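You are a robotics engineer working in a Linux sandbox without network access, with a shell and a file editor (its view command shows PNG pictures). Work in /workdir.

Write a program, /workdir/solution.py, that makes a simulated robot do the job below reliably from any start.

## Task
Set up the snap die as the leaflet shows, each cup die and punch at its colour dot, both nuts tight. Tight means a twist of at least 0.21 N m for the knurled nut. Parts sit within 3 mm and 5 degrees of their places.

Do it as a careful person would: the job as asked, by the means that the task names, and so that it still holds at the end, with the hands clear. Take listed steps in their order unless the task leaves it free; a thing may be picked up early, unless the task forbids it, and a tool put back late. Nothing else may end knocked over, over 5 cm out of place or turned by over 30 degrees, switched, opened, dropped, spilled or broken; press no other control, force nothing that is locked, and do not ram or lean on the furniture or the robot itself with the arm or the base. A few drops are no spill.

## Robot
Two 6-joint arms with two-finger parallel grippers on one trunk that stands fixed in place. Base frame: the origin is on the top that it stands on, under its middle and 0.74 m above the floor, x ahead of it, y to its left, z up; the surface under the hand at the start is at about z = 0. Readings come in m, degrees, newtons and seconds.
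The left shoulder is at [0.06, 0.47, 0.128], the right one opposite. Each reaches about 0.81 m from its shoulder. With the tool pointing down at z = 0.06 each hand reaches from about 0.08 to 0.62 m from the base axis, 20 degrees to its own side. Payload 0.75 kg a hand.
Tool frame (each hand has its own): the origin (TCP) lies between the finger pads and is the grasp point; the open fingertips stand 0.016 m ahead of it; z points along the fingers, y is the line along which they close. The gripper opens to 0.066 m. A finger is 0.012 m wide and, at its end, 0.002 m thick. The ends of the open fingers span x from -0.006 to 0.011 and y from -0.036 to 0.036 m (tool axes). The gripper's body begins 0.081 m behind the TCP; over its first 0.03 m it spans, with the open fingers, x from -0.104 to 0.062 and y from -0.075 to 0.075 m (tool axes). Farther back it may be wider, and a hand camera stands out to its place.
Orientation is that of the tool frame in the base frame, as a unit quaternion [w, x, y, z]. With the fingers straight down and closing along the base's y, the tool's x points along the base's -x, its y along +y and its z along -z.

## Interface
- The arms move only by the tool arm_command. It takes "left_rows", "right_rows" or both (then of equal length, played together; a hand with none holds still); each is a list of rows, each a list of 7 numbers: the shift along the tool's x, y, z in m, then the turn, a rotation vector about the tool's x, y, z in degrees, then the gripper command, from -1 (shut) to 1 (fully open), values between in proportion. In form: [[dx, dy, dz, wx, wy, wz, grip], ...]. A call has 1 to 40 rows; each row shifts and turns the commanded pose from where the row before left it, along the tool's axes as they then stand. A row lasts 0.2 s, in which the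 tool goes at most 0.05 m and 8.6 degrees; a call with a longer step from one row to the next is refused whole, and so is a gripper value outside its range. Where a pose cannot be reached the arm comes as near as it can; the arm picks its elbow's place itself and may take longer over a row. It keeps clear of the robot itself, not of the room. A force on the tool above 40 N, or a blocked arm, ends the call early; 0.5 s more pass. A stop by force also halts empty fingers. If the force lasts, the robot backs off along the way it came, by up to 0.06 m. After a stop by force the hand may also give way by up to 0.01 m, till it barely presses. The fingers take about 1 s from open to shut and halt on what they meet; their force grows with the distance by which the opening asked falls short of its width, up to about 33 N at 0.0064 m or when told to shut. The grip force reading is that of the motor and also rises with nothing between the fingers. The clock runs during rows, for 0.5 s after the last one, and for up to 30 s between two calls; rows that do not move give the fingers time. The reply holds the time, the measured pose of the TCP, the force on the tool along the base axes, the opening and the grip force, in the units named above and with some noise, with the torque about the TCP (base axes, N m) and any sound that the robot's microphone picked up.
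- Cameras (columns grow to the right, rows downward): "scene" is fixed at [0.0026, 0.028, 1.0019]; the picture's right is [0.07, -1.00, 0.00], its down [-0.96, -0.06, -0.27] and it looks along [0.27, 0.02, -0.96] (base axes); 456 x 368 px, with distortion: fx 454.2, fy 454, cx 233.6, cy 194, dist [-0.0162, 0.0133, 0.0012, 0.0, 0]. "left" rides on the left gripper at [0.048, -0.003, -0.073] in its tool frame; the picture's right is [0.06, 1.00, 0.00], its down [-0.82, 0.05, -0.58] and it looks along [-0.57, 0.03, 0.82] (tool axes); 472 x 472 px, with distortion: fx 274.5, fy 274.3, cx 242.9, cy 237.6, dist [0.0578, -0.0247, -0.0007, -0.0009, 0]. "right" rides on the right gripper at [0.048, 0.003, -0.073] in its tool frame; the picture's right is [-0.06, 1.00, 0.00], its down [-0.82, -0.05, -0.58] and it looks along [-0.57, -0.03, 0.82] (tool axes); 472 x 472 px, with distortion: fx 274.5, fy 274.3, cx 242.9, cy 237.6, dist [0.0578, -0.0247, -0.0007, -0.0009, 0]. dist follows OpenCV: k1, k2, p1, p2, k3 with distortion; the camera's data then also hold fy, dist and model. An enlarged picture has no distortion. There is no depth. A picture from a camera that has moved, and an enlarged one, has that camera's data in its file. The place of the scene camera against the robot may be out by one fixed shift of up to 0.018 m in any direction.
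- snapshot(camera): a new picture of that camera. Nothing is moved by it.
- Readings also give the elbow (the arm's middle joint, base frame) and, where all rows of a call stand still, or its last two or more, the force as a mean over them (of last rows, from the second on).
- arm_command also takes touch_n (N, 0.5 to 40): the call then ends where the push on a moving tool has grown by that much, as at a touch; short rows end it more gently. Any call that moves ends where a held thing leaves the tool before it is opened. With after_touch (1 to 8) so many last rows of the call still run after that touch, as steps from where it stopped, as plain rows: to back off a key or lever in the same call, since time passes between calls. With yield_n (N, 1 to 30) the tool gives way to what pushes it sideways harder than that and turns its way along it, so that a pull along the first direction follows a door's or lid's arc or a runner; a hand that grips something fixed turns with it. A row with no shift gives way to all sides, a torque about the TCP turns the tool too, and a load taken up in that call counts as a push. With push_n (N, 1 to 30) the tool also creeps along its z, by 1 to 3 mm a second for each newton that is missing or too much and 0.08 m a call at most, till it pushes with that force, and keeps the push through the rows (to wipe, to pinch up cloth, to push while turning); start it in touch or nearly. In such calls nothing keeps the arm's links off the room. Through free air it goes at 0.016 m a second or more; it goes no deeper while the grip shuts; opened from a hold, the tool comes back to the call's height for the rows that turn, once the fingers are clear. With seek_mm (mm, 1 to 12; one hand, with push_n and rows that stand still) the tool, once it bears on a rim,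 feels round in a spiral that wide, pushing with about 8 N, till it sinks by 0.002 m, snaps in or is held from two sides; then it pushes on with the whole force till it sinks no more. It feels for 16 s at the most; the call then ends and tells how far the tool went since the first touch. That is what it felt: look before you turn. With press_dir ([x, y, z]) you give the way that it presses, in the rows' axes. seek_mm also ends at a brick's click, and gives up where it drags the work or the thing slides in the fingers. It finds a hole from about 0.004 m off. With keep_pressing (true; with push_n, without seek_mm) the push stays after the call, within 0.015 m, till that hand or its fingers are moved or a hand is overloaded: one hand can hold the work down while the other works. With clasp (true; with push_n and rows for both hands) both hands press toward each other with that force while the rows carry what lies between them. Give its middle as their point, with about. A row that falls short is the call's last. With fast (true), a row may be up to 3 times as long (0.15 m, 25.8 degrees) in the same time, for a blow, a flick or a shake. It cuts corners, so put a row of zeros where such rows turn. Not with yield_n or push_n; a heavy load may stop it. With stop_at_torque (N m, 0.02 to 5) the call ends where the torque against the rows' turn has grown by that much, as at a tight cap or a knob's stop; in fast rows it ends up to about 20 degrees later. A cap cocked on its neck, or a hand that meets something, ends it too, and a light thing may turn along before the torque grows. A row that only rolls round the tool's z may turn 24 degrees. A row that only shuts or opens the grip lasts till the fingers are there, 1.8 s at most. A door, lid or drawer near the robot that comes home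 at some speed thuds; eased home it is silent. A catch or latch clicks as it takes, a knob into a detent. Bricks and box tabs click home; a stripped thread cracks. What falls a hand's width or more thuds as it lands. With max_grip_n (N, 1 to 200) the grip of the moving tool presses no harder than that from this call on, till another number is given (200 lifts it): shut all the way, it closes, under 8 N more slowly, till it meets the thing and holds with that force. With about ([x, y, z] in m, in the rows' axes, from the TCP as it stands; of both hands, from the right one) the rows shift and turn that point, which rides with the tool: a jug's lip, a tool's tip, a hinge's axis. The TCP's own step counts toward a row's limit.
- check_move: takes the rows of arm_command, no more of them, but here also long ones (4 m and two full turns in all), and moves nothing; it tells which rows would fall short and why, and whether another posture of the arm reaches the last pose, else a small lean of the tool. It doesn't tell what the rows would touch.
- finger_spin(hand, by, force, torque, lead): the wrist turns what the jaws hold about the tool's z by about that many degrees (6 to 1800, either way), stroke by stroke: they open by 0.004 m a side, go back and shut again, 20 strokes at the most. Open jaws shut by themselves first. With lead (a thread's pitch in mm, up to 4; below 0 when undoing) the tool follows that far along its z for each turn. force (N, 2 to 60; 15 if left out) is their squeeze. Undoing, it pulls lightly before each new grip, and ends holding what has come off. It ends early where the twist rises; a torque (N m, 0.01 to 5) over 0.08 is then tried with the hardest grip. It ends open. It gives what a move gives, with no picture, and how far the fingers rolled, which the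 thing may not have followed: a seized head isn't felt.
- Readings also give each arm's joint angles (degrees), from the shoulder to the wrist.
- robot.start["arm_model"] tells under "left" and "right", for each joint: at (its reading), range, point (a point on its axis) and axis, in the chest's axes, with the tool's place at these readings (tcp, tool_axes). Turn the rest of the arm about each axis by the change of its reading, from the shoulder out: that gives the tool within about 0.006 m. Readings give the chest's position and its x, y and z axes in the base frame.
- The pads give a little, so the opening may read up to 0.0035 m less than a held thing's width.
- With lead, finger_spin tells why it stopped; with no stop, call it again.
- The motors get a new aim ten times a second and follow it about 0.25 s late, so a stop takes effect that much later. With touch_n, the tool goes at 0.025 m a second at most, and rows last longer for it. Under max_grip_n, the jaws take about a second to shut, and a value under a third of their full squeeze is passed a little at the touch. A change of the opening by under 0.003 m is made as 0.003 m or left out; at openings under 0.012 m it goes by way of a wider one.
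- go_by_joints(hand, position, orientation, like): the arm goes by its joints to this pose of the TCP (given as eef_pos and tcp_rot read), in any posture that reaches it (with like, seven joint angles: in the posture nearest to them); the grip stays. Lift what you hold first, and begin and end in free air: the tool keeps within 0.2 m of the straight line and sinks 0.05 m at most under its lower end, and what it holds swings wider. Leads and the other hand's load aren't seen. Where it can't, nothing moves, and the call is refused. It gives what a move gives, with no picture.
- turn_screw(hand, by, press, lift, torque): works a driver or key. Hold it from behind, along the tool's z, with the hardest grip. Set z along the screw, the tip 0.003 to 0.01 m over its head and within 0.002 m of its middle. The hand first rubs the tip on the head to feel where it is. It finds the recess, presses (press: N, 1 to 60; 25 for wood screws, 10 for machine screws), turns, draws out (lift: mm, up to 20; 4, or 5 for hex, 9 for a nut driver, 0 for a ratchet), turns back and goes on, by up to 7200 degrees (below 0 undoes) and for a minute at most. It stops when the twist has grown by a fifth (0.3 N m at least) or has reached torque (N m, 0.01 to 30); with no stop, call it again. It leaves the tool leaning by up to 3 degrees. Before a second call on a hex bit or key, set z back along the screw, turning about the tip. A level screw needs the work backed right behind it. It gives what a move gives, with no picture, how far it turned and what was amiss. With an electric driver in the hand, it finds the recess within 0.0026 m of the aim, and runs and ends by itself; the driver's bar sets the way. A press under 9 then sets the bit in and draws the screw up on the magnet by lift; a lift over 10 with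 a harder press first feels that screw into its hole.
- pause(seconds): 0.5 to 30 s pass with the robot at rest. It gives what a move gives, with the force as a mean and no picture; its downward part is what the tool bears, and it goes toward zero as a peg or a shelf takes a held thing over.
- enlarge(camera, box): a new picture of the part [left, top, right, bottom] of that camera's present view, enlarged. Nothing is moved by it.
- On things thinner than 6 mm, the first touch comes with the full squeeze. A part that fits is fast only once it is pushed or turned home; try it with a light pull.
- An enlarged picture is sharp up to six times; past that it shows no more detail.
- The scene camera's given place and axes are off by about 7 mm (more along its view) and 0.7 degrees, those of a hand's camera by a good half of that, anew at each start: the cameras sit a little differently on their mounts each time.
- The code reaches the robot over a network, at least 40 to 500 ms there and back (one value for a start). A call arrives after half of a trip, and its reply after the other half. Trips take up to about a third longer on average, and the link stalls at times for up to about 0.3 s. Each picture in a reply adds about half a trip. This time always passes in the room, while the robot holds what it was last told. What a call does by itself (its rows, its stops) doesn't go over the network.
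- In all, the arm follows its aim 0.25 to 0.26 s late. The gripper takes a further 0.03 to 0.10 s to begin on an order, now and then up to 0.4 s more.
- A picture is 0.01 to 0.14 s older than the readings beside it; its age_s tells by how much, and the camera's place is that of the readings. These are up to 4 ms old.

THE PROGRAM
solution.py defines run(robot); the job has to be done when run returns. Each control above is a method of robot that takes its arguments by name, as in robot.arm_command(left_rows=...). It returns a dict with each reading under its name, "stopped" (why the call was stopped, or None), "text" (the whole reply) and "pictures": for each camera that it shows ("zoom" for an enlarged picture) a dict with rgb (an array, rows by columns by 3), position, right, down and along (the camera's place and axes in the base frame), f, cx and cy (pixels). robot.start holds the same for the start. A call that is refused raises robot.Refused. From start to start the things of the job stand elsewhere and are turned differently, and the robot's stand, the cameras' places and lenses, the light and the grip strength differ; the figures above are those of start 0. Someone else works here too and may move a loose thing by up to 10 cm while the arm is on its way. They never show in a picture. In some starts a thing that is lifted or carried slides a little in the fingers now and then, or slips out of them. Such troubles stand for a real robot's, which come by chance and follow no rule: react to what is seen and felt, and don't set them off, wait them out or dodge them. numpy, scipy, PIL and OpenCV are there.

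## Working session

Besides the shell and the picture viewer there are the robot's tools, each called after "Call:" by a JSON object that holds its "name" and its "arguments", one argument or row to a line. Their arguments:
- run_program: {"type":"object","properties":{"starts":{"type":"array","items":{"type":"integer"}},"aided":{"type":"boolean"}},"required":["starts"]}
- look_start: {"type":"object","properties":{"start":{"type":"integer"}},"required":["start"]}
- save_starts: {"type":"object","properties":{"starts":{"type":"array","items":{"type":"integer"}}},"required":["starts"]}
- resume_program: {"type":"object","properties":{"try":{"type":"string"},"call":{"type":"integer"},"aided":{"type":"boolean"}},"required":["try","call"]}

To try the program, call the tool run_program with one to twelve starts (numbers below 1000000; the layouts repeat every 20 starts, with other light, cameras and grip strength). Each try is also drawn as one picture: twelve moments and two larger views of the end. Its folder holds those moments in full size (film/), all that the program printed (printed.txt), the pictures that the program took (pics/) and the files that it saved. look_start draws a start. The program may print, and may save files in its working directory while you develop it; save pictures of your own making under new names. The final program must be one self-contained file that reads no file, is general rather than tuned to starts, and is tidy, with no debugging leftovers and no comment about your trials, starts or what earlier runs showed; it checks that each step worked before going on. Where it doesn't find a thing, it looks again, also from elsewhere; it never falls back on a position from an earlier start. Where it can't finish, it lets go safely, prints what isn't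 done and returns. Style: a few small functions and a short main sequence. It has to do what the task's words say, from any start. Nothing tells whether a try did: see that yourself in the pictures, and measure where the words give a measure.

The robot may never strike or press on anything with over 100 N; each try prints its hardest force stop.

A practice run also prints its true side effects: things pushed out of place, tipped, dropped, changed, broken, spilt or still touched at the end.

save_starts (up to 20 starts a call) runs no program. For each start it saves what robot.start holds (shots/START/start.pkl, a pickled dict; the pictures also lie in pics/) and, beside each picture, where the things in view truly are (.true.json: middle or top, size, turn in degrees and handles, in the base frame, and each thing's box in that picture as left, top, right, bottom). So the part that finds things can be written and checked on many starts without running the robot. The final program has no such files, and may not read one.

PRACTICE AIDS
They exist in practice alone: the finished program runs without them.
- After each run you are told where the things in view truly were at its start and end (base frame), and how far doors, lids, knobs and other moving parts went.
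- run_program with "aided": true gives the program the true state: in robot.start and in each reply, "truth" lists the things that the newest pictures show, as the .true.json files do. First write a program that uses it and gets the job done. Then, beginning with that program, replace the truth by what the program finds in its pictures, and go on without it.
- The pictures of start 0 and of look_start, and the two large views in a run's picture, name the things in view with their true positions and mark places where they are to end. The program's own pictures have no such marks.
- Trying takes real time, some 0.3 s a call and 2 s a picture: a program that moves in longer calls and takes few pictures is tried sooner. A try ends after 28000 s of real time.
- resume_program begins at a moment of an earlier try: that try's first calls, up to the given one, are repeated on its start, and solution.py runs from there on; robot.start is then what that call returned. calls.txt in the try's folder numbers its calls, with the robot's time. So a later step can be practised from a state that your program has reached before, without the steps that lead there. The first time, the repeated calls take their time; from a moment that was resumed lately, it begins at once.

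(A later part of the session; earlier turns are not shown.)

```bash
cd /workdir; cat g3.py; cat g4.py; cat g5.py; cat show.py; cat e5.py
```

```text
from efit import *
import pickle,sys
np.set_printoptions(precision=2,suppress=True,linewidth=170)
def bol(eye):
    o=[]; c=np.array([[.04,.105,0],[.04,-.105,0],[-.04,-.105,0],[-.04,.105,0]])
    for i in range(4):
        a,b=c[i],c[(i+1)%4]; n=int(np.linalg.norm(a-b)/.005)
        o.append(seg(a,b,n))
    for k in(-1,0,1): o+=[circle([-.008,k*.034,0],.0063,16),circle([-.029,k*.034,0],.005,16)]
    for k in(-1,1): o+=[sil([-.008,k*.085],.006,0.01,.055,eye,12)]
    return cat(o)
def find(p,B):
    C=camT(p); gx,gy=np.meshgrid(np.arange(.2,.43,.001),np.arange(-.2,.2,.001),indexing='ij')
    P=np.stack([gx,gy,0*gx+.045],-1); u=pix(p,app(inv(C),P)).astype(np.float32)
    L=np.log(cv2.remap(p['rgb'],u[...,0],u[...,1],cv2.INTER_LINEAR,borderMode=cv2.BORDER_REPLICATE).astype(np.float32)+15)
    k=np.zeros((21,21),np.float32); yy,xx=np.mgrid[-10:11,-10:11]; r=np.hypot(xx,yy)
    ins=(r<3.5)/np.sum(r<3.5); cen=cv2.filter2D(L,-1,ins); d=[]
    for a in np.arange(8)*np.pi/4:
        d.append(cen-np.roll(cv2.GaussianBlur(L,(0,0),1),(int(round(9*np.cos(a))),int(round(9*np.sin(a)))),(0,1)))
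    d=np.array(d); m=lambda w:np.clip((d@np.array(w,np.float32)).min(0),0,.5)
    hole=m([-.33,-.33,-.33]); dots=np.max([m([1,-1,0]),m([-1,1,0]),m([0,1,-1])],0)
    H,D=[cv2.dilate(cv2.GaussianBlur(a,(0,0),1.5),np.ones((3,3))) for a in(hole,dots)]
    pts=np.array([[x,k*34] for x in(-8,-29) for k in(-1,0,1)],float); best=(0,)
    for yaw in np.radians(np.arange(-12,13,3)):
      for sx in(.9,1,1.1):
        for sy in(.88,.94,1,1.06,1.12):
            o=np.round((pts*[sx,sy])@[[np.cos(yaw),np.sin(yaw)],[-np.sin(yaw),np.cos(yaw)]]).astype(int)
            s=sum(np.roll(H if i<3 else D,tuple(-o[i]),(0,1)) for i in range(6)); i=np.unravel_index(s.argmax(),s.shape)
            if s[i]>best[0]: best=(s[i],o+i)
    uv=u[np.clip(best[1][:,0],0,229),np.clip(best[1][:,1],0,399)]; P3=np.c_[pts/1000,np.zeros(6)]
    T0=inv(C)@T_of(np.eye(3),[*(P[best[1][1,0],best[1][1,1],:2]+[.008,0]),.045])
    s=least_squares(lambda x:np.r_[(pix(p,app(T0@expT(x),P3))-uv).ravel(),x[:3]/.02,x[3:]/.06],np.zeros(6),loss='soft_l1')
    return T0@expT(s.x),best[0]
if __name__=='__main__':
  out={}
  for st in(5,0,2,3):
    L=pickle.load(open(f'runs/007_start{st}/log.pkl','rb')); B=L[0]['B']; W=T_of(np.eye(3),B); out[st]=[]; ims=[]
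    for e in L:
        if e['tag']!='cal': continue
        p=e['pic']; T0,sc=find(p,B); best=None
        for tr in range(5):
            T1=T0@expT(np.r_[0,0,0,[[0,0],[.05,0],[-.05,0],[0,.05],[0,-.05]][tr],0])
            P,t=bol(inv(T1)[:3,3])
            for Rs in((8,5,3),(2,2)):
                m=lambda x,k:(app(T1@expT(x),P),t@(T1@expT(x))[:3,:3].T)
                x,s=fit([p],m,np.zeros(6),Rs=Rs); T1=T1@expT(x); P,t=bol(inv(T1)[:3,3])
            n=np.sum(abs(s.fun)<.5)
            if best is None or n>best[0]: best=(n,T1,s)
        n,T1,s=best; J=s.jac; Cv=np.linalg.inv(J.T@J)*.3**2
        Tt=W@inv(T1); C=camT(p)
        print(st,e['cam'],'%.2f'%sc,n,len(s.fun),(Tt[:3,3]-C[:3,3])*1000,np.degrees(rv(Tt[:3,:3]@C[:3,:3].T)),np.degrees(np.sqrt(np.diag(Cv))[3:]))
        out[st].append(dict(h=e['cam'],C=C,T=T1,read=e['read'],J=J,n=n,B=B))
        ims.append(draw(p,app(T1,P),1)[::-1,::-1][::2,::2] if 0 else cv2.resize(draw(p,app(T1,P),1),(300,300),interpolation=cv2.INTER_AREA))
    cv2.imwrite(f'v/cal{st}.png',np.vstack([np.hstack(ims[i:i+6]) for i in range(0,24,6)]))
  pickle.dump(out,open('cal.pkl','wb'))
from efit import *
from xlib import R_of,SH
import pickle
np.set_printoptions(precision=2,suppress=True,linewidth=170)
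D=pickle.load(open('cal.pkl','rb'))
def axes(h,q):
    s=-1 if h=='left' else 1
    q=np.radians([q[0]*s,q[1],q[3],q[4]*s,q[5],q[6]*s]); p=SH[h].copy(); R=np.eye(3); A=[];P=[]
    for a,ax,l in zip(q,([0,0,1],[0,1,0],[0,1,0],[0,0,1],[0,1,0],[0,0,1]),([0,0,0],[.06,0,.3],[0,0,.2],[0,0,.1],[0,0,.1],[0,0,.1])):
        A.append(R@ax); P.append(p); R=R@Rv(np.array(ax)*a); p=p+R@l
    return np.array(A),np.array(P),p,R
def torque(A,P,tcp):
    ms=[(.8,(P[1]+P[2])/2,1),(.6,(P[2]+P[3])/2,2),(.4,(P[3]+P[4])/2,3),(.3,(P[4]+P[5])/2,4),(.7,P[5],5)]
    return np.array([sum(np.cross(c-P[j],[0,0,-9.81*m])@A[j] for m,c,k in ms if k>=j) for j in range(6)])
def model(e,x):
    h=e['h']; A,P,tcp,R=axes(h,e['read'][h+'_joint angles']); dq=x[:6]+x[6:12]*torque(A,P,tcp); T=np.eye(4)
    for j in range(6):
        Rj=Rv(A[j]*dq[j]); T=T@T_of(Rj,P[j]-Rj@P[j])
    return T@e['C']@expT(x[12:18])
e=D[5][0]; A,P,tcp,R=axes('right',e['read']['right_joint angles']); print(tcp,e['read']['right_eef_pos'],torque(A,P,tcp))
for name,sig in (('off+mount',np.r_[[.05]*6,[1e-7]*6,[.004]*3,[.007]*3]),('off+flex+mount',np.r_[[.05]*6,1e-7,.01,.01,.05,.05,1e-7,[.004]*3,[.007]*3])):
  print(name)
  for st,L in D.items():
    for h in('right','left'):
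        E=[e for e in L if e['h']==h]
        def errs(x):
            o=[]
            for e in E:
                Tt=T_of(np.eye(3),e['B']+[0,0,x[18]])@inv(e['T']); M=model(e,x); c=inv(M)@Tt
                d=inv(e['T'])@inv(M)@T_of(np.eye(3),e['B']+[0,0,x[18]]); d=inv(d)
                d=inv(T_of(np.eye(3),e['B']+[0,0,x[18]]))@M@e['T']
                o.append(np.r_[d[:3,3]*1000,np.degrees(rv(d[:3,:3]))])
            return np.array(o)
        sg=np.r_[sig,1e-5]
        s=least_squares(lambda z:np.r_[(errs(z*sg)/[.4,.4,.4,.15,.15,.1]).ravel(),z],np.zeros(19),loss='soft_l1',f_scale=2); x=s.x*sg
        r=errs(x); print(st,h[0],'off',np.degrees(x[:6]),'flex',np.degrees(x[7:11]),'mnt',x[12:15]*1000,np.degrees(x[15:18]),'med',np.median(abs(r),0))
        if st==0 and 'flex' in name and h=='right': print(r)
from efit import *
from xlib import R_of
import pickle
np.set_printoptions(precision=2,suppress=True,linewidth=170)
pics=[];M=[];ws=[]
for st in(5,0,2,3):
    L=pickle.load(open(f'runs/007_start{st}/log.pkl','rb'))
    for h in('right','left'):
        E=[e for e in L if e['tag']=='cal' and e['cam']==h]
        p=dict(E[0]['pic']); p['rgb']=np.percentile([e['pic']['rgb'] for e in E],75,axis=0).astype(np.uint8); pics.append(p)
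        m=[inv(T_of(R_of(e['read'][h+'_tcp_rot']),e['read'][h+'_eef_pos']))@camT(e['pic']) for e in E]
        M.append(T_of(Rot.from_matrix([a[:3,:3] for a in m]).mean().as_matrix(),np.mean([a[:3,3] for a in m],0)))
        if st==5: print(M[-1][:3,3]*1000,M[-1][:3,:3].round(4).tolist())
F0=np.array([5.,0,2,18,22,17,2.,0])
def fing(F,w=.033):
    F=F/1000; o=[]
    for s in(1,-1):
        a=np.array([F[0],s*(w+F[1]),.016]); b=np.array([-F[0],s*(w+F[7]),.016]); c=a+[0,s*F[2],0]
        o+=[seg(a,b,8),seg(c,c+np.array([F[3],s*F[4],-.06])*.45,16),seg(b,b+np.array([-F[5],s*F[6],-.06])*.6,16)]
    return cat(o)
def tips(p):
    g=cv2.GaussianBlur(p['rgb'].max(2),(0,0),1)<95; n,lab=cv2.connectedComponents(g.astype(np.uint8)); o=[]
    for s,seed in((1,(2,2)),(-1,(2,-3))):
        half=g.copy(); half[:,slice(236,None) if s>0 else slice(0,236)]=0; half[:140]=0; half[260:]=0
        y,x=np.nonzero(half); i=np.argmax(s*x-y*.6); o.append([x[i],y[i]])
    return np.array(o,float)
X=[]
for p,m in zip(pics,M):
    u=tips(p); P=np.array([[.005,-.033,.016],[.005,.033,.016]])
    s=least_squares(lambda x:(pix(p,app(inv(m@expT(np.r_[x,0,0,0])),P))-u).ravel(),np.zeros(3)); X.append(np.r_[s.x,0,0,0]); print(u.ravel(),s.x*1000)
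def model(x,k):
    T=inv(M[k]@expT(x[8+6*k:14+6*k])); P,t=fing(x[:8]); return app(T,P),t@T[:3,:3].T
x,s=fit(pics,model,np.r_[F0,np.ravel(X)],Rs=(14,10,6,4,3,2),prior=lambda x:np.r_[(x[:8]-F0)*[.3,30,.3,.1,.1,.1,.3,30],(x[8:].reshape(-1,6)[:,3:]/.002).ravel()])
print(x[:8],np.median(abs(s.fun))); print(x[8:].reshape(-1,6)*[1000,1000,1000,57,57,57])
ims=[draw(pics[k],model(x,k)[0],2)[260:660] for k in(0,2,4,5)]
cv2.imwrite('v/a.png',np.vstack([np.hstack(ims[:2]),np.hstack(ims[2:])]))
import pickle,sys,cv2,numpy as np,re
# show.py log regex out cols [scale]
L=pickle.load(open(sys.argv[1],'rb')); cols=int(sys.argv[4]); sc=float(sys.argv[5]) if len(sys.argv)>5 else 1
ims=[]
for i,e in enumerate(L):
    if 'pic' in e and re.fullmatch(sys.argv[2],e['tag']):
        im=e['pic']['rgb'][...,::-1]
        if e['cam']!='scene': im=im[::-1,::-1]
        c=np.zeros((472,472,3),np.uint8); c[:im.shape[0],:im.shape[1]]=im[:472,:472]
        c=cv2.resize(c,None,fx=sc,fy=sc,interpolation=cv2.INTER_AREA if sc<1 else cv2.INTER_CUBIC)
        cv2.putText(c,f"{i}:{e['tag']}",(3,14),0,0.5,(0,0,255),1); ims.append(c)
while len(ims)%cols: ims.append(ims[0]*0)
cv2.imwrite(sys.argv[3],np.vstack([np.hstack(ims[i:i+cols]) for i in range(0,len(ims),cols)]))
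def run(robot):
    x=X(robot); np.set_printoptions(precision=2,suppress=True)
    T=robot.start['truth']; T=T['things'] if isinstance(T,dict) else T
    B=[np.array(t['centre']) for t in T if t['name']=='die bolster'][0]; B[2]=0
    x.log.append(dict(tag='model',start=robot.start,B=B))
    x.go('right',[0.27,-0.36,0.24],down(20),speed=.045)
    for h,sg in(('left',1),('right',-1)):
        x.go(h,[.27,.13*sg,.2],down(-55*sg),still=2,speed=.045); x.snap(h,'cal')
        for tag,p,yaw,lean in (('cal',(50,90,160),-130,0),('cal',(-10,70,150),-80,10),('cal',(10,70,150),-10,-10),('sur',(40,140,190),0,0),('sur',(-130,170,190),-90,15),('sur',(-180,230,190),-10,15),('sur',(0,370,190),-90,15)):
            P=B+np.array(p)*[1,sg,1]/1000; R=down(yaw*sg,lean)
            if not ok(h,P,R): print('not ok',h,p,ik(h,P,R))
            x.go(h,P,R,still=2,speed=.045,wspeed=8.4); x.snap(h,tag)
    x.save()
```

```bash
cd /workdir; python show.py runs/009_start8/log.pkl 'cal|sur' v/a.png 4 0.9; python - <<'E'
import pickle,numpy as np,json,glob
np.set_printoptions(precision=1,suppress=True,linewidth=170)
for S in (0,8):
    d={}
    for s in (S,S+20):
        for f in glob.glob(f'shots/{s}/pics/*.true.json'):
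            J=json.load(open(f)); J=J['things'] if isinstance(J,dict) else J
            for t in J: d[t['name']]=t
    L=pickle.load(open(f'runs/009_start{S}/log.pkl','rb'))
    for e in L[1:]:
        T=e['truth']; T=T['things'] if isinstance(T,dict) else T
        for t in T or []: d[t['name']]=t
    for k,t in sorted(d.items()): print(k,np.array(t['centre'])*1000,np.array(t['size'])*1000,{a:b for a,b in t.items() if a not in('name','centre','size','box','box_px')})
    print()
E
```

```text
cup die [219. 358.  22.] [20. 20. 25.] {'yaw': 162.0, 'tilt': 0, 'foot_top_z': [0.009, 0.034]}
die bolster [315.  55.  57.] [210.  80.  96.] {'yaw': -90.0, 'tilt': 0, 'foot_top_z': [0.009, 0.106]}
die spring [359. 191.  32.] [20. 20. 45.] {'yaw': -164.0, 'tilt': 0, 'foot_top_z': [0.009, 0.054]}
edge guide [165. -66.  13.] [104.  14.  14.] {'yaw': -61.0, 'tilt': 10, 'foot_top_z': [0.0, 0.025]}
knurled nut [ 251. -219.   16.] [29. 28. 14.] {'yaw': -54.0, 'tilt': 0, 'foot_top_z': [0.009, 0.023]}Traceback (most recent call last):
  File "<stdin>", line 13, in <module>
KeyError: 'size'
```

View /workdir/v/a.png

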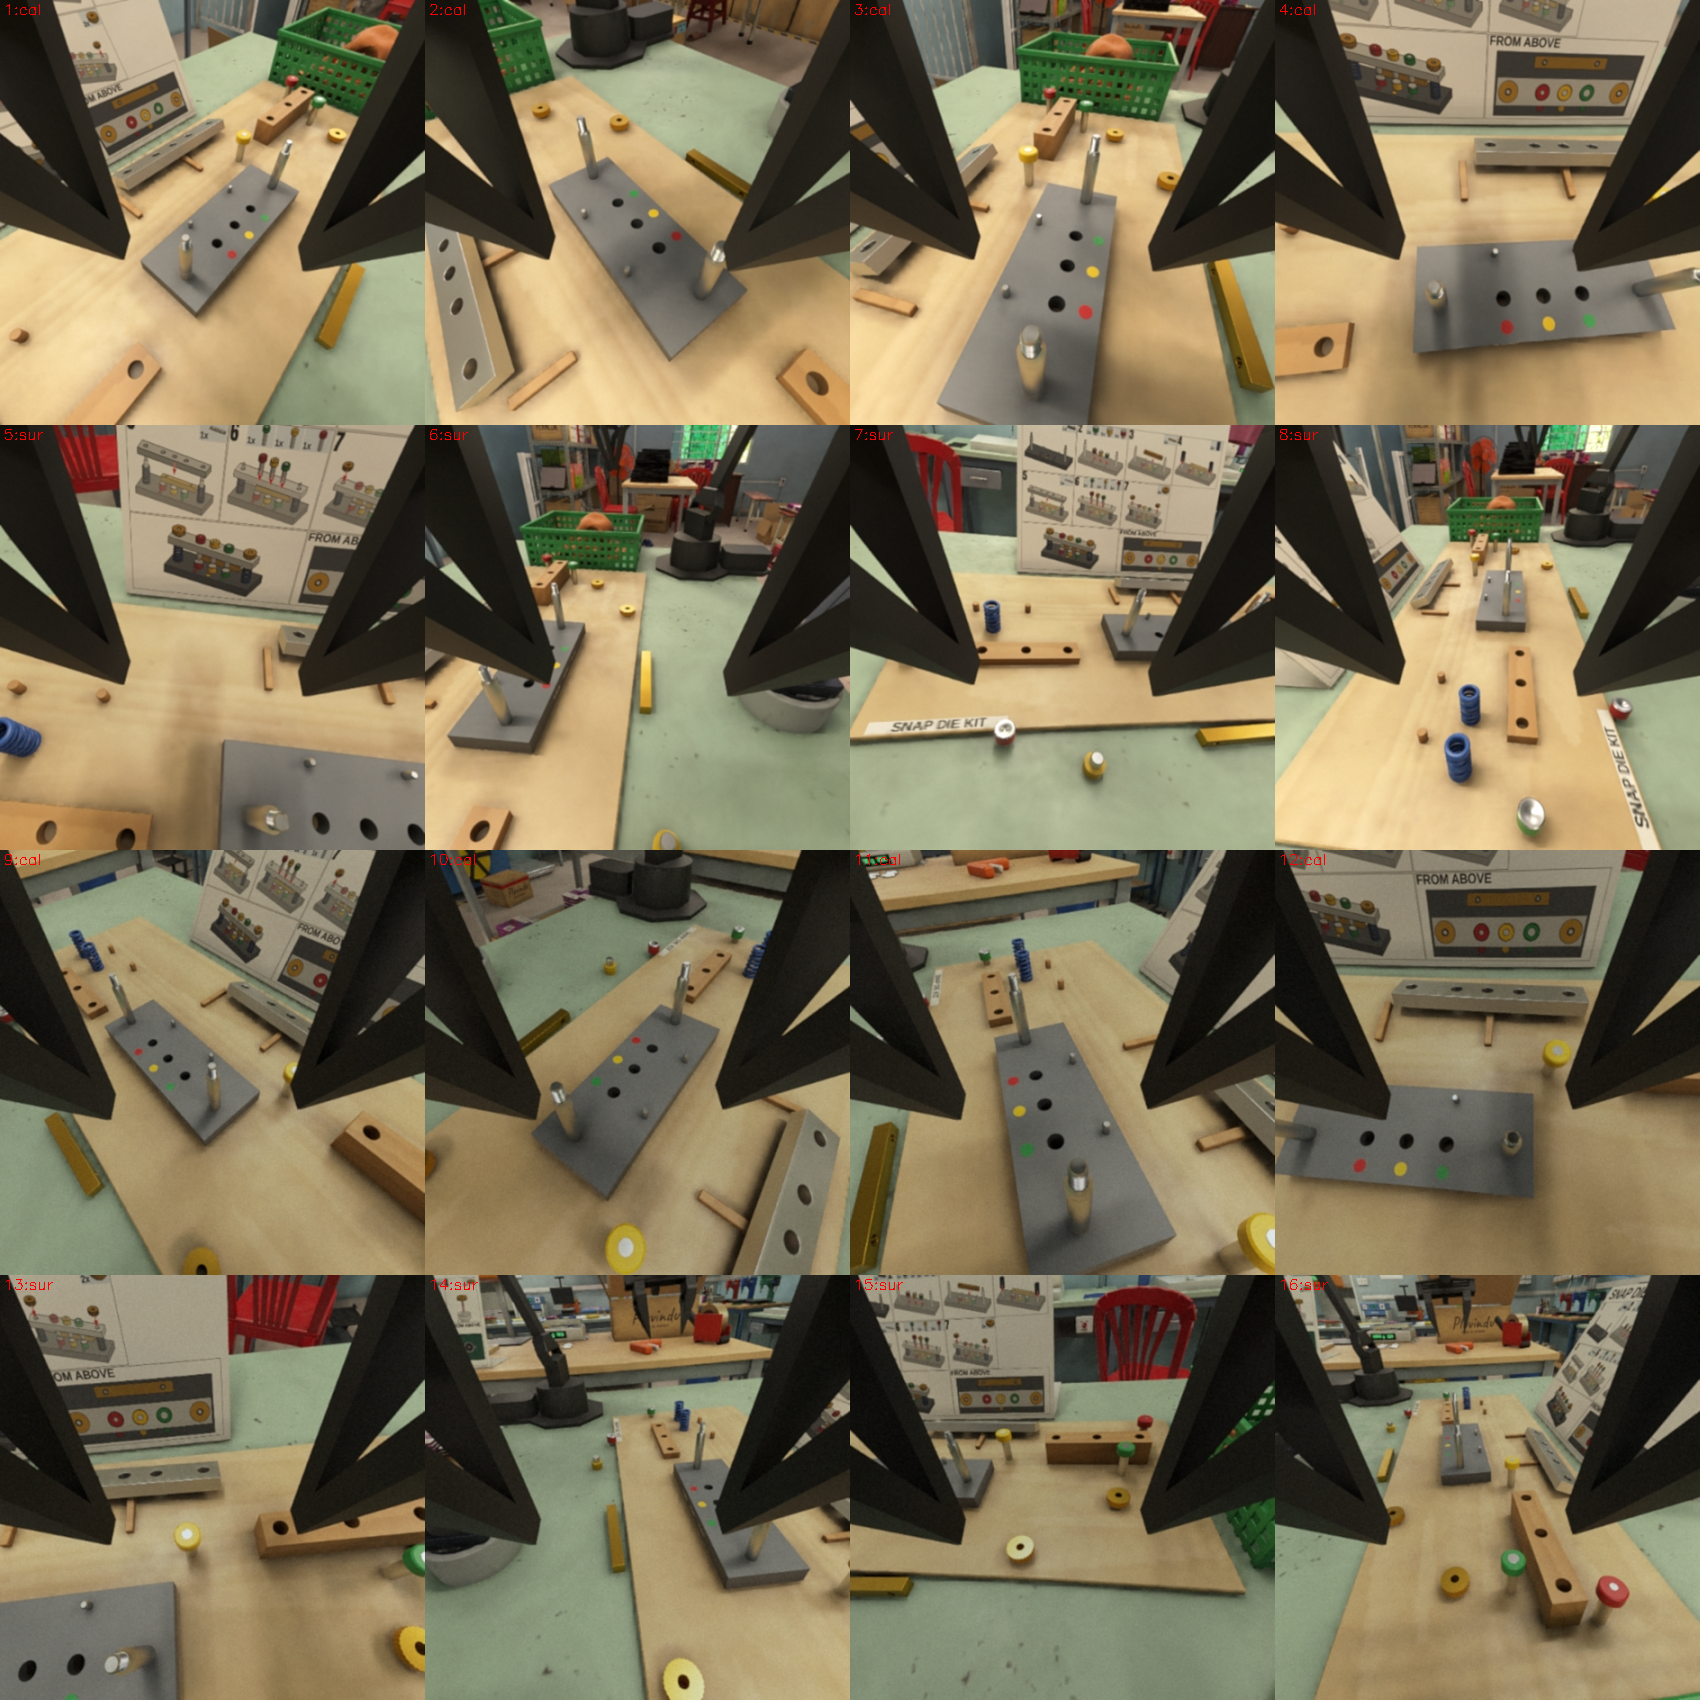

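```bash
cd /workdir; cat > tr.py <<'E'
import pickle,numpy as np,json,glob,os
def things(J): return (J['things'] if isinstance(J,dict) else J) or []
def truth(S):
    S%=20; A=[]
    for s in (S,S+20):
        for f in glob.glob(f'/workdir/shots/{s}/pics/*.true.json'): A+=things(json.load(open(f)))
        f=f'/workdir/runs/009_start{s}/log.pkl'
        if os.path.exists(f):
            for e in pickle.load(open(f,'rb'))[1:]: A+=things(e['truth'])
    d=[]
    for t in A:
        if 'centre' in t and not any(t['name']==u['name'] and np.linalg.norm(np.subtract(t['centre'],u['centre']))<.005 for u in d): d.append(t)
    return d
if __name__=='__main__':
    out={S:truth(S) for S in range(20)}; pickle.dump(out,open('truth.pkl','wb'))
    print({t['name'] for S in out for t in out[S]})
    for S,d in out.items():
        B=[np.array(t['centre'])*1000 for t in d if t['name']=='die bolster'][0]; B[2]=0
        s=f'{S} yb{B[1]:.0f} '
        for n in('cup die','die spring','edge guide','punch plate','punch','knurled nut'):
            s+=' | '+n.split()[-1][:3]
            for t in d:
                if t['name']==n:
                    c=np.array(t['centre'])*1000-B; s+=' (%d,%d,%d%s%s)'%(*np.round(c),' y%d'%t['yaw'] if n in('edge guide','punch plate') else '',' t%d'%t['tilt'] if t['tilt'] else '')
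        print(s)
E
python tr.py
```

```text
{'punch plate', 'knurled nut', 'snap punch', 'edge guide', 'pressing basket', 'orange t-shirt', 'cup die', 'snap die kit board', 'die bolster', 'die spring', 'snap die leaflet'}
0 yb55  | die (-119,229,22) (-123,179,22) (-96,303,22) | spr (-42,129,32) (44,136,32) | gui (-150,-121,13 y-61 t10) | pla (102,96,23 y82 t4) | pun | nut (-30,-180,16) (-64,-274,16)
1 yb-45  | die (-104,199,22) (-103,159,22) (-93,345,22) | spr (117,348,32) (75,99,32) | gui (-151,-119,7 y97) | pla (142,-23,25 y-102) | pun | nut (-90,-139,16) (-28,-294,16)
2 yb5  | die (-117,189,22) (-71,150,22) (-146,240,13) | spr (39,369,32) (17,200,32) | gui (-190,45,7 y110) | pla (159,83,22 y-97 t17) | pun | nut (-89,-147,16) (-127,-227,16)
3 yb-45  | die (-109,256,22) (-57,144,22) (-88,308,22) | spr (137,372,32) (0,285,32) | gui (-118,60,16 y176) | pla (141,90,23 y78 t4) | pun | nut (-98,-175,16) (-83,-290,16)
4 yb-45  | die (-101,216,22) (-149,163,13) (-121,279,22) | spr (33,378,32) (59,161,32) | gui (-93,-83,16 y-122) | pla (105,32,24 y70 t4) | pun | nut (-18,-229,16) (-40,-291,16)
5 yb-45  | die (-35,305,22) (-100,174,22) (-34,358,22) | spr (145,347,32) (42,234,32) | gui (-160,-92,7 y-89) | pla (138,-72,24 y-79 t4) | pun | nut (-68,-180,16) (-49,-280,16)
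6 yb-45  | die (-30,225,24) (-140,210,13) (-60,269,22) | spr (158,323,32) (64,96,32) | gui (-143,54,13 y-119 t12) | pla (120,0,25 y-90) | pun | nut (-60,-201,16) (-30,-250,16)
7 yb-45  | die (-143,242,13) (-109,159,22) (-80,353,22) | spr (105,245,32) (6,242,32) | gui (-127,-25,16 y14) | pla (120,0,25 y-90) | pun | nut (-72,-181,16) (-60,-242,16)
8 yb5  | die (-137,247,13) (-169,163,13 t180) (-33,361,22) | spr (27,327,32) (25,271,32) | gui (-146,-13,7 y-88 t90) | pla (149,-56,24 y88 t25) | pun | nut (-103,-175,16) (-23,-285,16)
9 yb-45  | die (-85,268,22) (-53,190,22 t9) (-78,350,22) | spr (86,341,32) (76,173,32) | gui (-183,-1,7 y110) | pla (120,0,25 y-90) | pun | nut (-102,-169,16) (-55,-261,16)
10 yb-45  | die (-140,271,13) (-71,190,22) (-94,340,22) | spr (100,369,32) (16,185,32) | gui (-151,-120,12 y119 t10) | pla (112,171,17 y110) | pun | nut (-77,-174,16) (-58,-226,16)
11 yb-45  | die (-147,230,13) (-37,143,22) (-96,299,22) | spr (24,350,32) (91,248,32) | gui (-85,-198,16 y-99) | pla (141,-135,22 y-84 t3) | pun | nut (-140,-196,11 t38) (-22,-292,16)
12 yb-45  | die (-118,215,22) (-61,167,22) (-41,325,22) | spr (10,381,32) (86,199,32) | gui (-139,-140,15 y-40 t10) | pla (120,54,25 y85 t4) | pun | nut (-30,-180,16) (-59,-285,16)
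13 yb-45  | die (-137,230,13) (-68,165,22) (-109,278,22) | spr (160,223,32) (18,285,32) | gui (-124,-32,16 y-69) | pla (132,74,24 y-110 t4) | pun | nut (-109,-191,16) (-68,-260,16)
14 yb-45  | die (-76,265,22) (-174,149,13 t180) (-66,346,22) | spr (162,295,32) (14,220,32) | gui (-204,-50,7 y-114) | pla (120,0,25 y-90) | pun | nut (-31,-199,16) (-30,-250,16)
15 yb-45  | die (-30,225,24) (-97,196,22) (-62,368,22) | spr (121,313,32) (34,190,32) | gui (-111,-68,16 y144) | pla (159,87,21 y-88 t15) | pun | nut (-52,-145,16) (-79,-195,16)
16 yb-45  | die (-60,180,22) (-126,152,22) (-87,310,22) | spr (33,327,32) (10,176,32) | gui (-136,58,14 y-74 t20) | pla (124,48,24 y-100 t4) | pun | nut (-101,-171,16) (-97,-226,16)
17 yb-45  | die (-157,161,13) (-107,137,22) (-118,278,22) | spr (144,316,32) (51,178,32) | gui (-170,38,7 y106) | pla (112,-18,25 y103) | pun | nut (-94,-129,16) (-128,-271,16)
18 yb-45  | die (-140,225,13) (-118,155,22) (-19,348,22) | spr (172,272,32) (79,163,32) | gui (-132,1,16 y151 t10) | pla (127,-86,24 y100 t4) | pun | nut (-157,-196,7) (-73,-276,16)
19 yb-45  | die (-87,181,22) (-140,142,13) (-111,241,22) | spr (-1,369,32) (39,157,32) | gui (-129,-89,16 y177) | pla (99,51,25 y-79 t4) | pun | nut (-36,-161,16) (-117,-223,16)
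```

```bash
cd /workdir; python - <<'E'
import pickle,numpy as np
out=pickle.load(open('truth.pkl','rb'))
for S,d in out.items():
    B=[np.array(t['centre'])*1000 for t in d if t['name']=='die bolster'][0]; B[2]=0
    print(S,*['(%d,%d,%d%s)'%(*np.round(np.array(t['centre'])*1000-B),' t%d'%t['tilt'] if t['tilt'] else '') for t in d if t['name']=='snap punch'], end=' ; ' if S%2==0 else '\n')
print([t for t in out[0] if t['name'] in('pressing basket','snap die leaflet','snap die kit board')])
s=pickle.load(open('shots/0/start.pkl','rb')); print(s['arm_model']['left']); print(s['text'][:100])
E
ls start0/pics; cat start0/pics/000_left.json
```

```text
0 (123,-354,34) (149,-204,34) (15,-241,34) ; 1 (41,-310,34) (49,-138,34) (106,-247,34)
2 (-12,-362,34) (100,-187,34) (47,-251,35 t5) ; 3 (74,-366,34) (66,-162,34) (107,-238,34)
4 (43,-313,34) (145,-183,34) (131,-256,34) ; 5 (104,-351,34) (2,-197,34) (141,-248,34)
6 (-3,-293,34) (8,-176,34) (141,-262,34) ; 7 (13,-302,34) (98,-142,34) (146,-242,34)
8 (69,-121,34) (32,-296,34) (104,-332,34) ; 9 (-1,-302,34) (102,-163,34) (111,-273,34)
10 (18,-296,34) (129,-157,34) (114,-229,34) ; 11 (13,-134,34) (49,-275,36 t1) (68,-357,34)
12 (29,-315,34) (115,-153,34) (-3,-235,34) ; 13 (24,-376,34) (19,-205,34) (42,-280,34)
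14 (28,-290,34) (121,-138,34) (125,-222,34) ; 15 (37,-289,34) (95,-92,34) (124,-240,34)
16 (17,-374,34) (105,-184,34) (44,-282,34) ; 17 (-8,-345,34) (-6,-164,34) (40,-294,34)
18 (-2,-317,34) (18,-199,34) (24,-260,34) ; 19 (32,-328,34) (18,-135,34) (16,-234,34)
[{'name': 'snap die kit board', 'centre': [0.345, 0.055, 0.025], 'size': [0.78, 0.32, 0.049], 'yaw': -90.0, 'tilt': 0, 'foot_top_z': [0.0, 0.049], 'box': [55, 91, 410, 242]}, {'name': 'snap die leaflet', 'centre': [0.612, 0.055, 0.133], 'size': [0.42, 0.193, 0.265], 'yaw': -90.0, 'tilt': 0, 'foot_top_z': [0.0, 0.265], 'box': [142, -1, 349, 100]}, {'name': 'pressing basket', 'centre': [0.36, -0.472, 0.05], 'size': [0.296, 0.236, 0.1], 'yaw': 0.0, 'tilt': 0, 'foot_top_z': [0.0, 0.1]}]
{'at': [36.5, -10.22, 0.0, 88.19, 0.08, 102.52, 36.39], 'range': [[-175.0, 175.0], [-104.0, 70.0], [0.0, 0.0], [2.0, 178.0], [-175.0, 175.0], [-105.0, 126.0], [-175.0, 175.0]], 'point': [[0.06, 0.47, -0.048], [0.06, 0.47, 0.0], [0.06, 0.47, 0.0], [0.0643, 0.4668, 0.3058], [0.2216, 0.3505, 0.3475], [0.3002, 0.2923, 0.3684], [0.2994, 0.2927, 0.2637]], 'axis': [[0.0, 0.0, -1.0], [0.5948, 0.8039, 0.0], [0.0, 0.0, 0.0], [0.5948, 0.8039, 0.0], [-0.7862, 0.5817, -0.2085], [0.595, 0.8037, -0.0014], [0.0077, -0.0039, 1.0]], 'slides': [False, False, False, False, False, False, False], 'tcp': [0.2987, 0.2931, 0.1687], 'tool_axes': [[-1.0, 0.0013, 0.0069], [0.0013, 1.0, 0.0039], [-0.0069, 0.0039, -1.0]]}
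time_s: 0.0
left_eef_pos: [0.2987, 0.293, 0.2966]
left_tcp_rot: [-0.003, 0.001, 1.0, 0.002]
left_wri
000_left.json
000_left.png
000_right.json
000_right.png
000_scene.json
000_scene.png
{"position": [0.2511, 0.291, 0.37], "right": [-0.0583, 0.9983, 0.0044], "down": [0.8208, 0.0454, 0.5694], "along": [0.5683, 0.0368, -0.8221], "f": 274.5, "cx": 242.9, "cy": 237.6, "fy": 274.3, "dist": [0.0578, -0.0247, -0.0007, -0.0009, 0], "model": "radial", "age_s": 0.036}
```

```bash
cd /workdir; python - <<'E'
import pickle,numpy as np,cv2
for name,idx in(('a',8),('b',16)):
    ims=[]
    for s in (0,2,3,4,6,8,9,11,14,15,18,21):
        L=pickle.load(open(f'runs/009_start{s}/log.pkl','rb'))
        im=L[idx]['pic']['rgb'][::-1,::-1,::-1][100:].copy(); cv2.putText(im,str(s),(3,20),0,.7,(0,0,255),2); ims.append(im)
    cv2.imwrite(f'v/{name}.png',np.vstack([np.hstack(ims[i:i+4]) for i in range(0,12,4)]))
E
```

```text
(no output)
```

View /workdir/v/a.png

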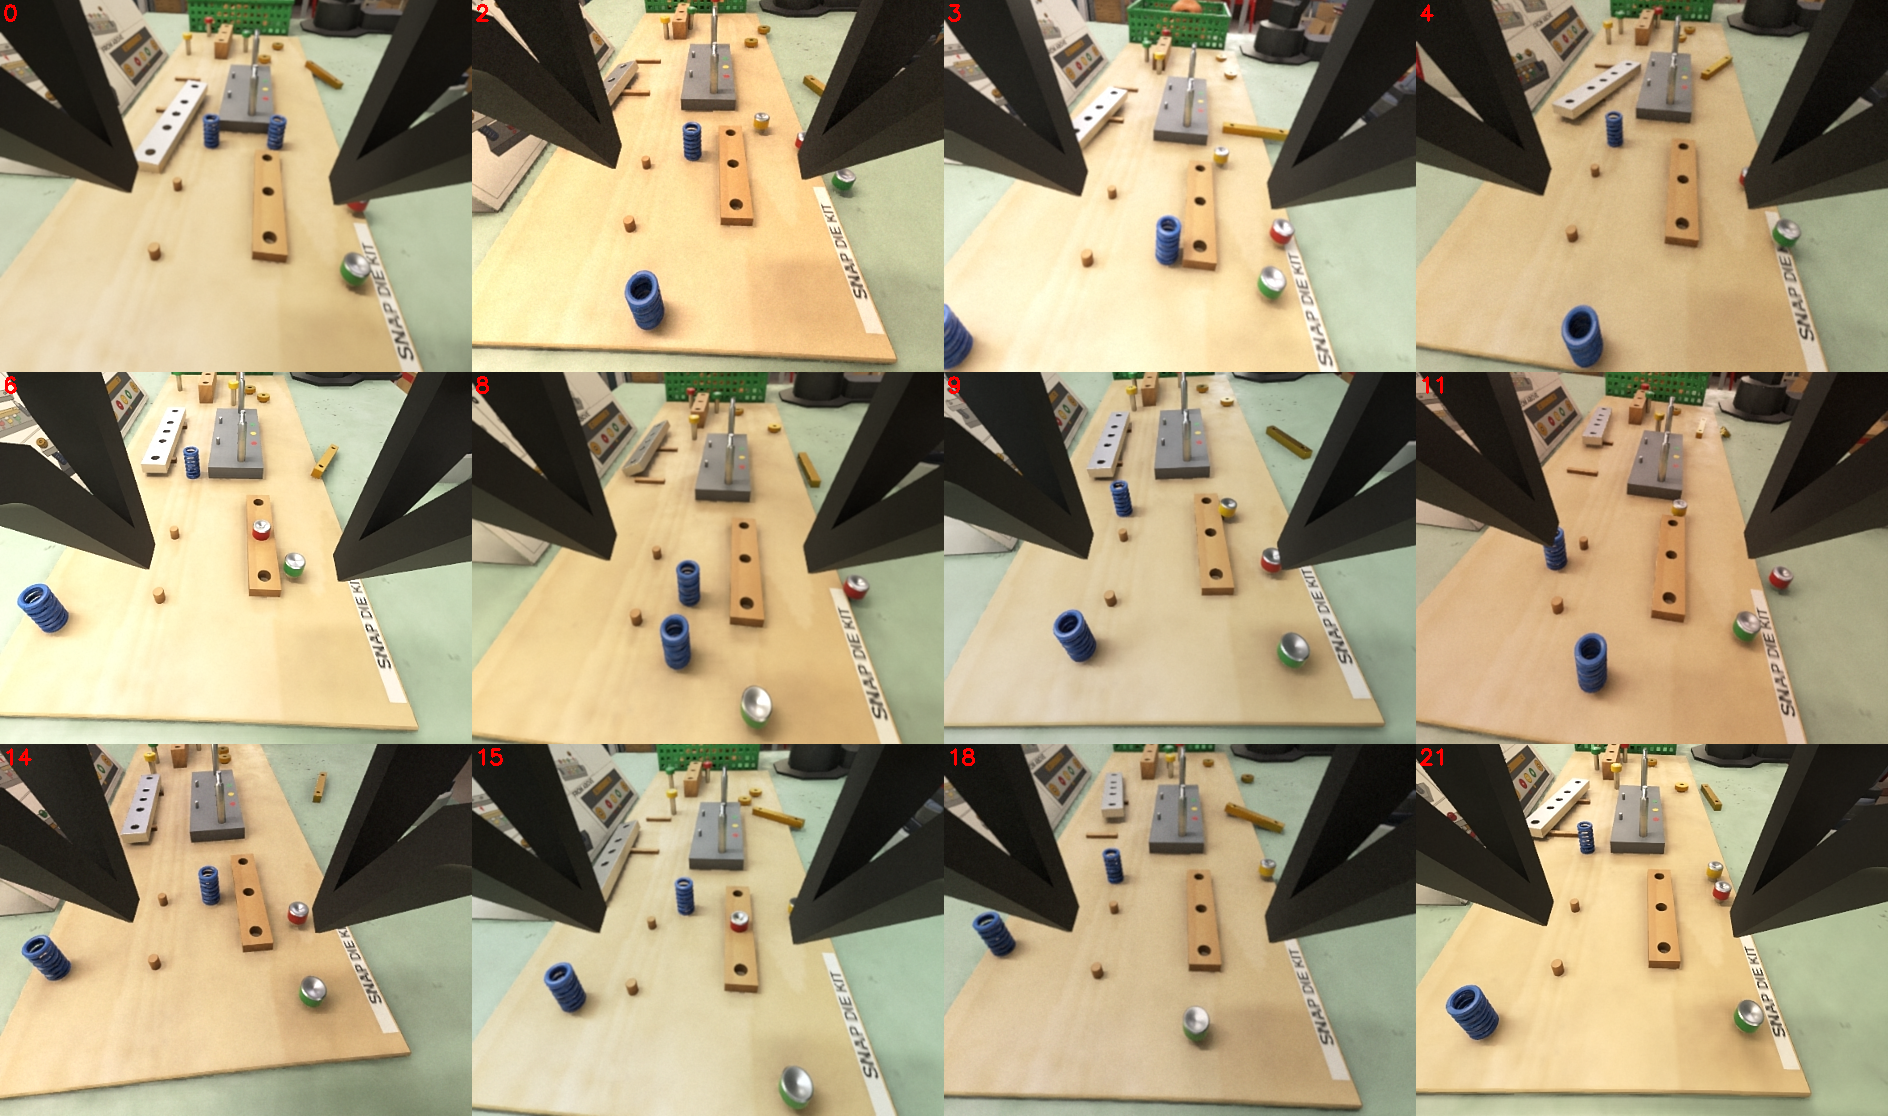

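View /workdir/v/b.png

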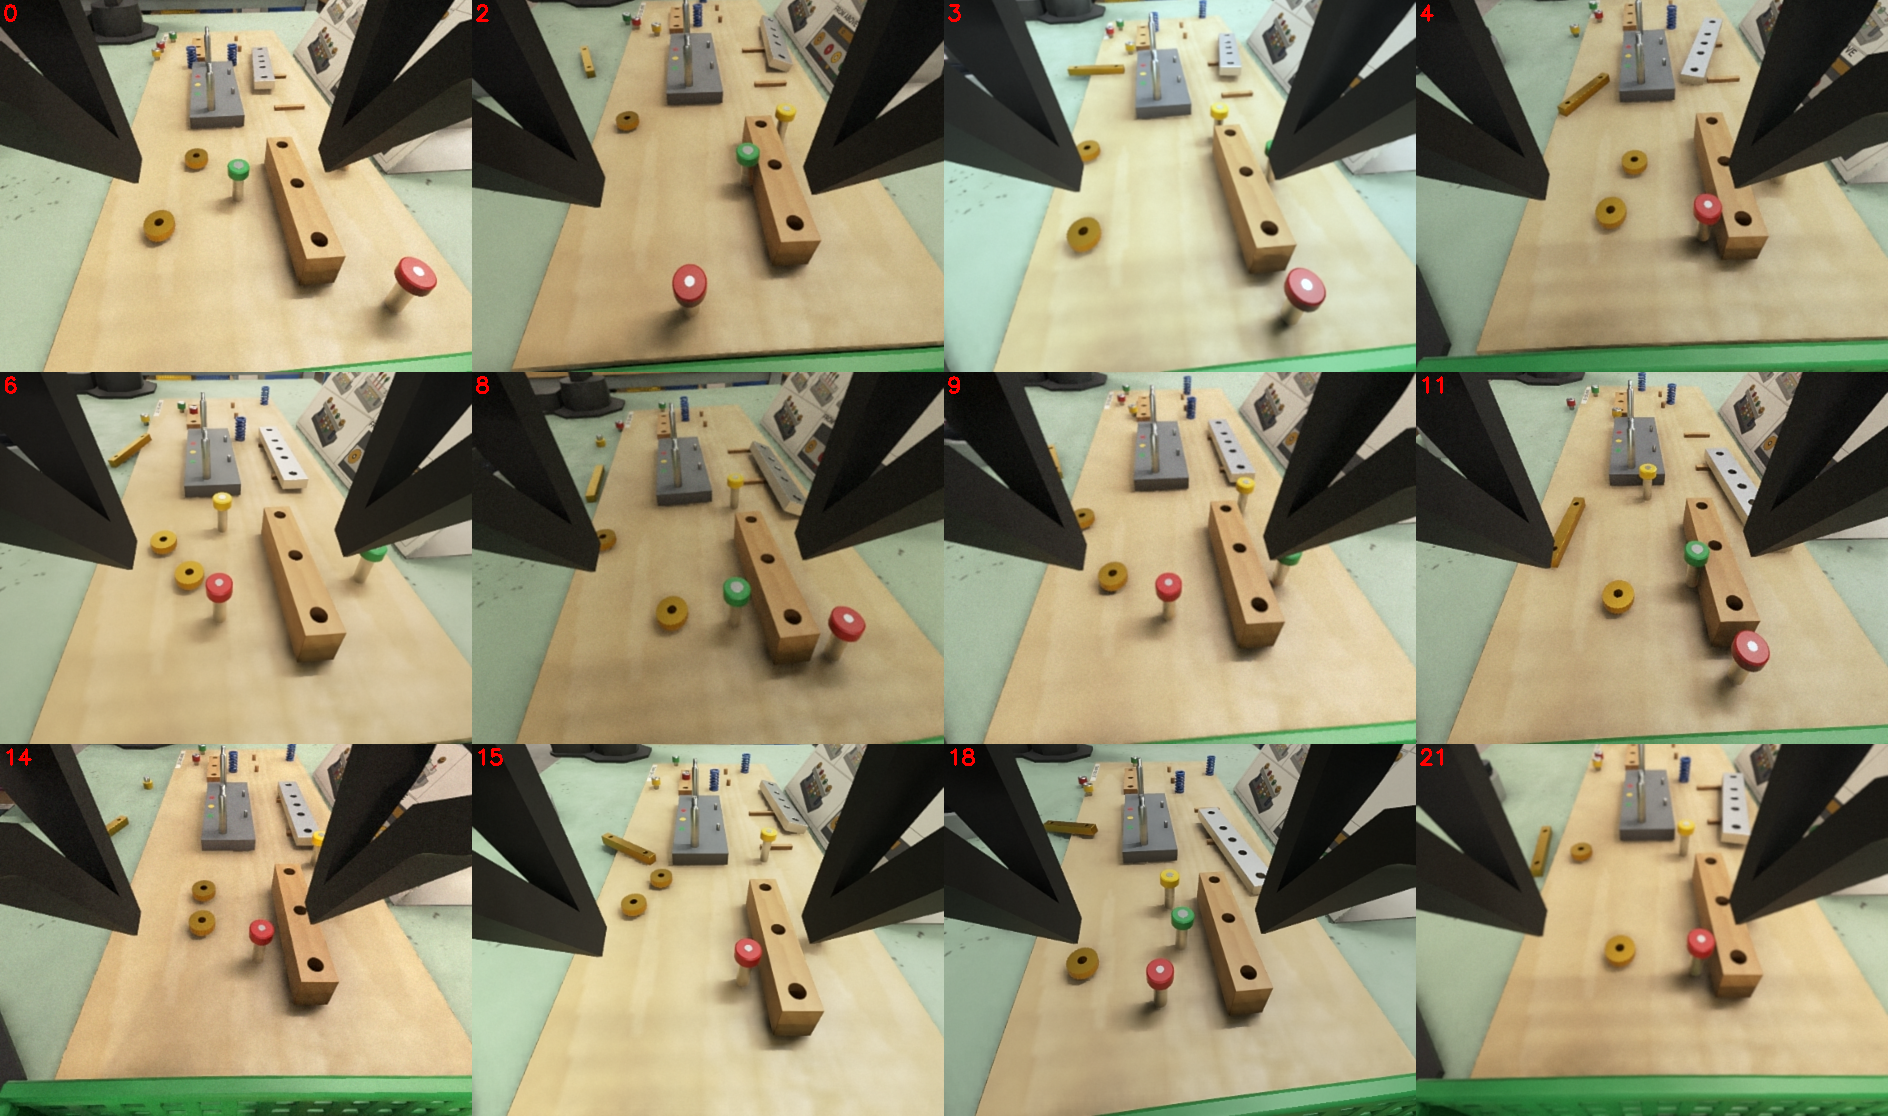

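```bash
cd /workdir; python - <<'E'
import pickle
L=pickle.load(open('runs/005_start5/log.pkl','rb'))
print([(i,e['tag']) for i,e in enumerate(L)])
E
python show.py runs/005_start5/log.pkl '.*z.*' v/a.png 5 0.7
```

```text
[(0, 'b0'), (1, 'b0_0'), (2, 'b0_1'), (3, 'b0_2'), (4, 'b1'), (5, 'b1_0'), (6, 'b1_1'), (7, 'b1_2'), (8, 'b2'), (9, 'b2_0'), (10, 'b2_1'), (11, 'b2_2'), (12, 'b3'), (13, 'b3_0'), (14, 'b3_1'), (15, 'b3_2'), (16, 'b4'), (17, 'b4_0'), (18, 'b4_1'), (19, 'b4_2'), (20, 'guide'), (21, 'guidez'), (22, 'nut'), (23, 'nutz'), (24, 'punch'), (25, 'punchz'), (26, 'plate'), (27, 'platez'), (28, 'cup0'), (29, 'cup0z'), (30, 'cup1'), (31, 'cup1z'), (32, 'cup2'), (33, 'cup2z'), (34, 'spring'), (35, 'springz')]
```

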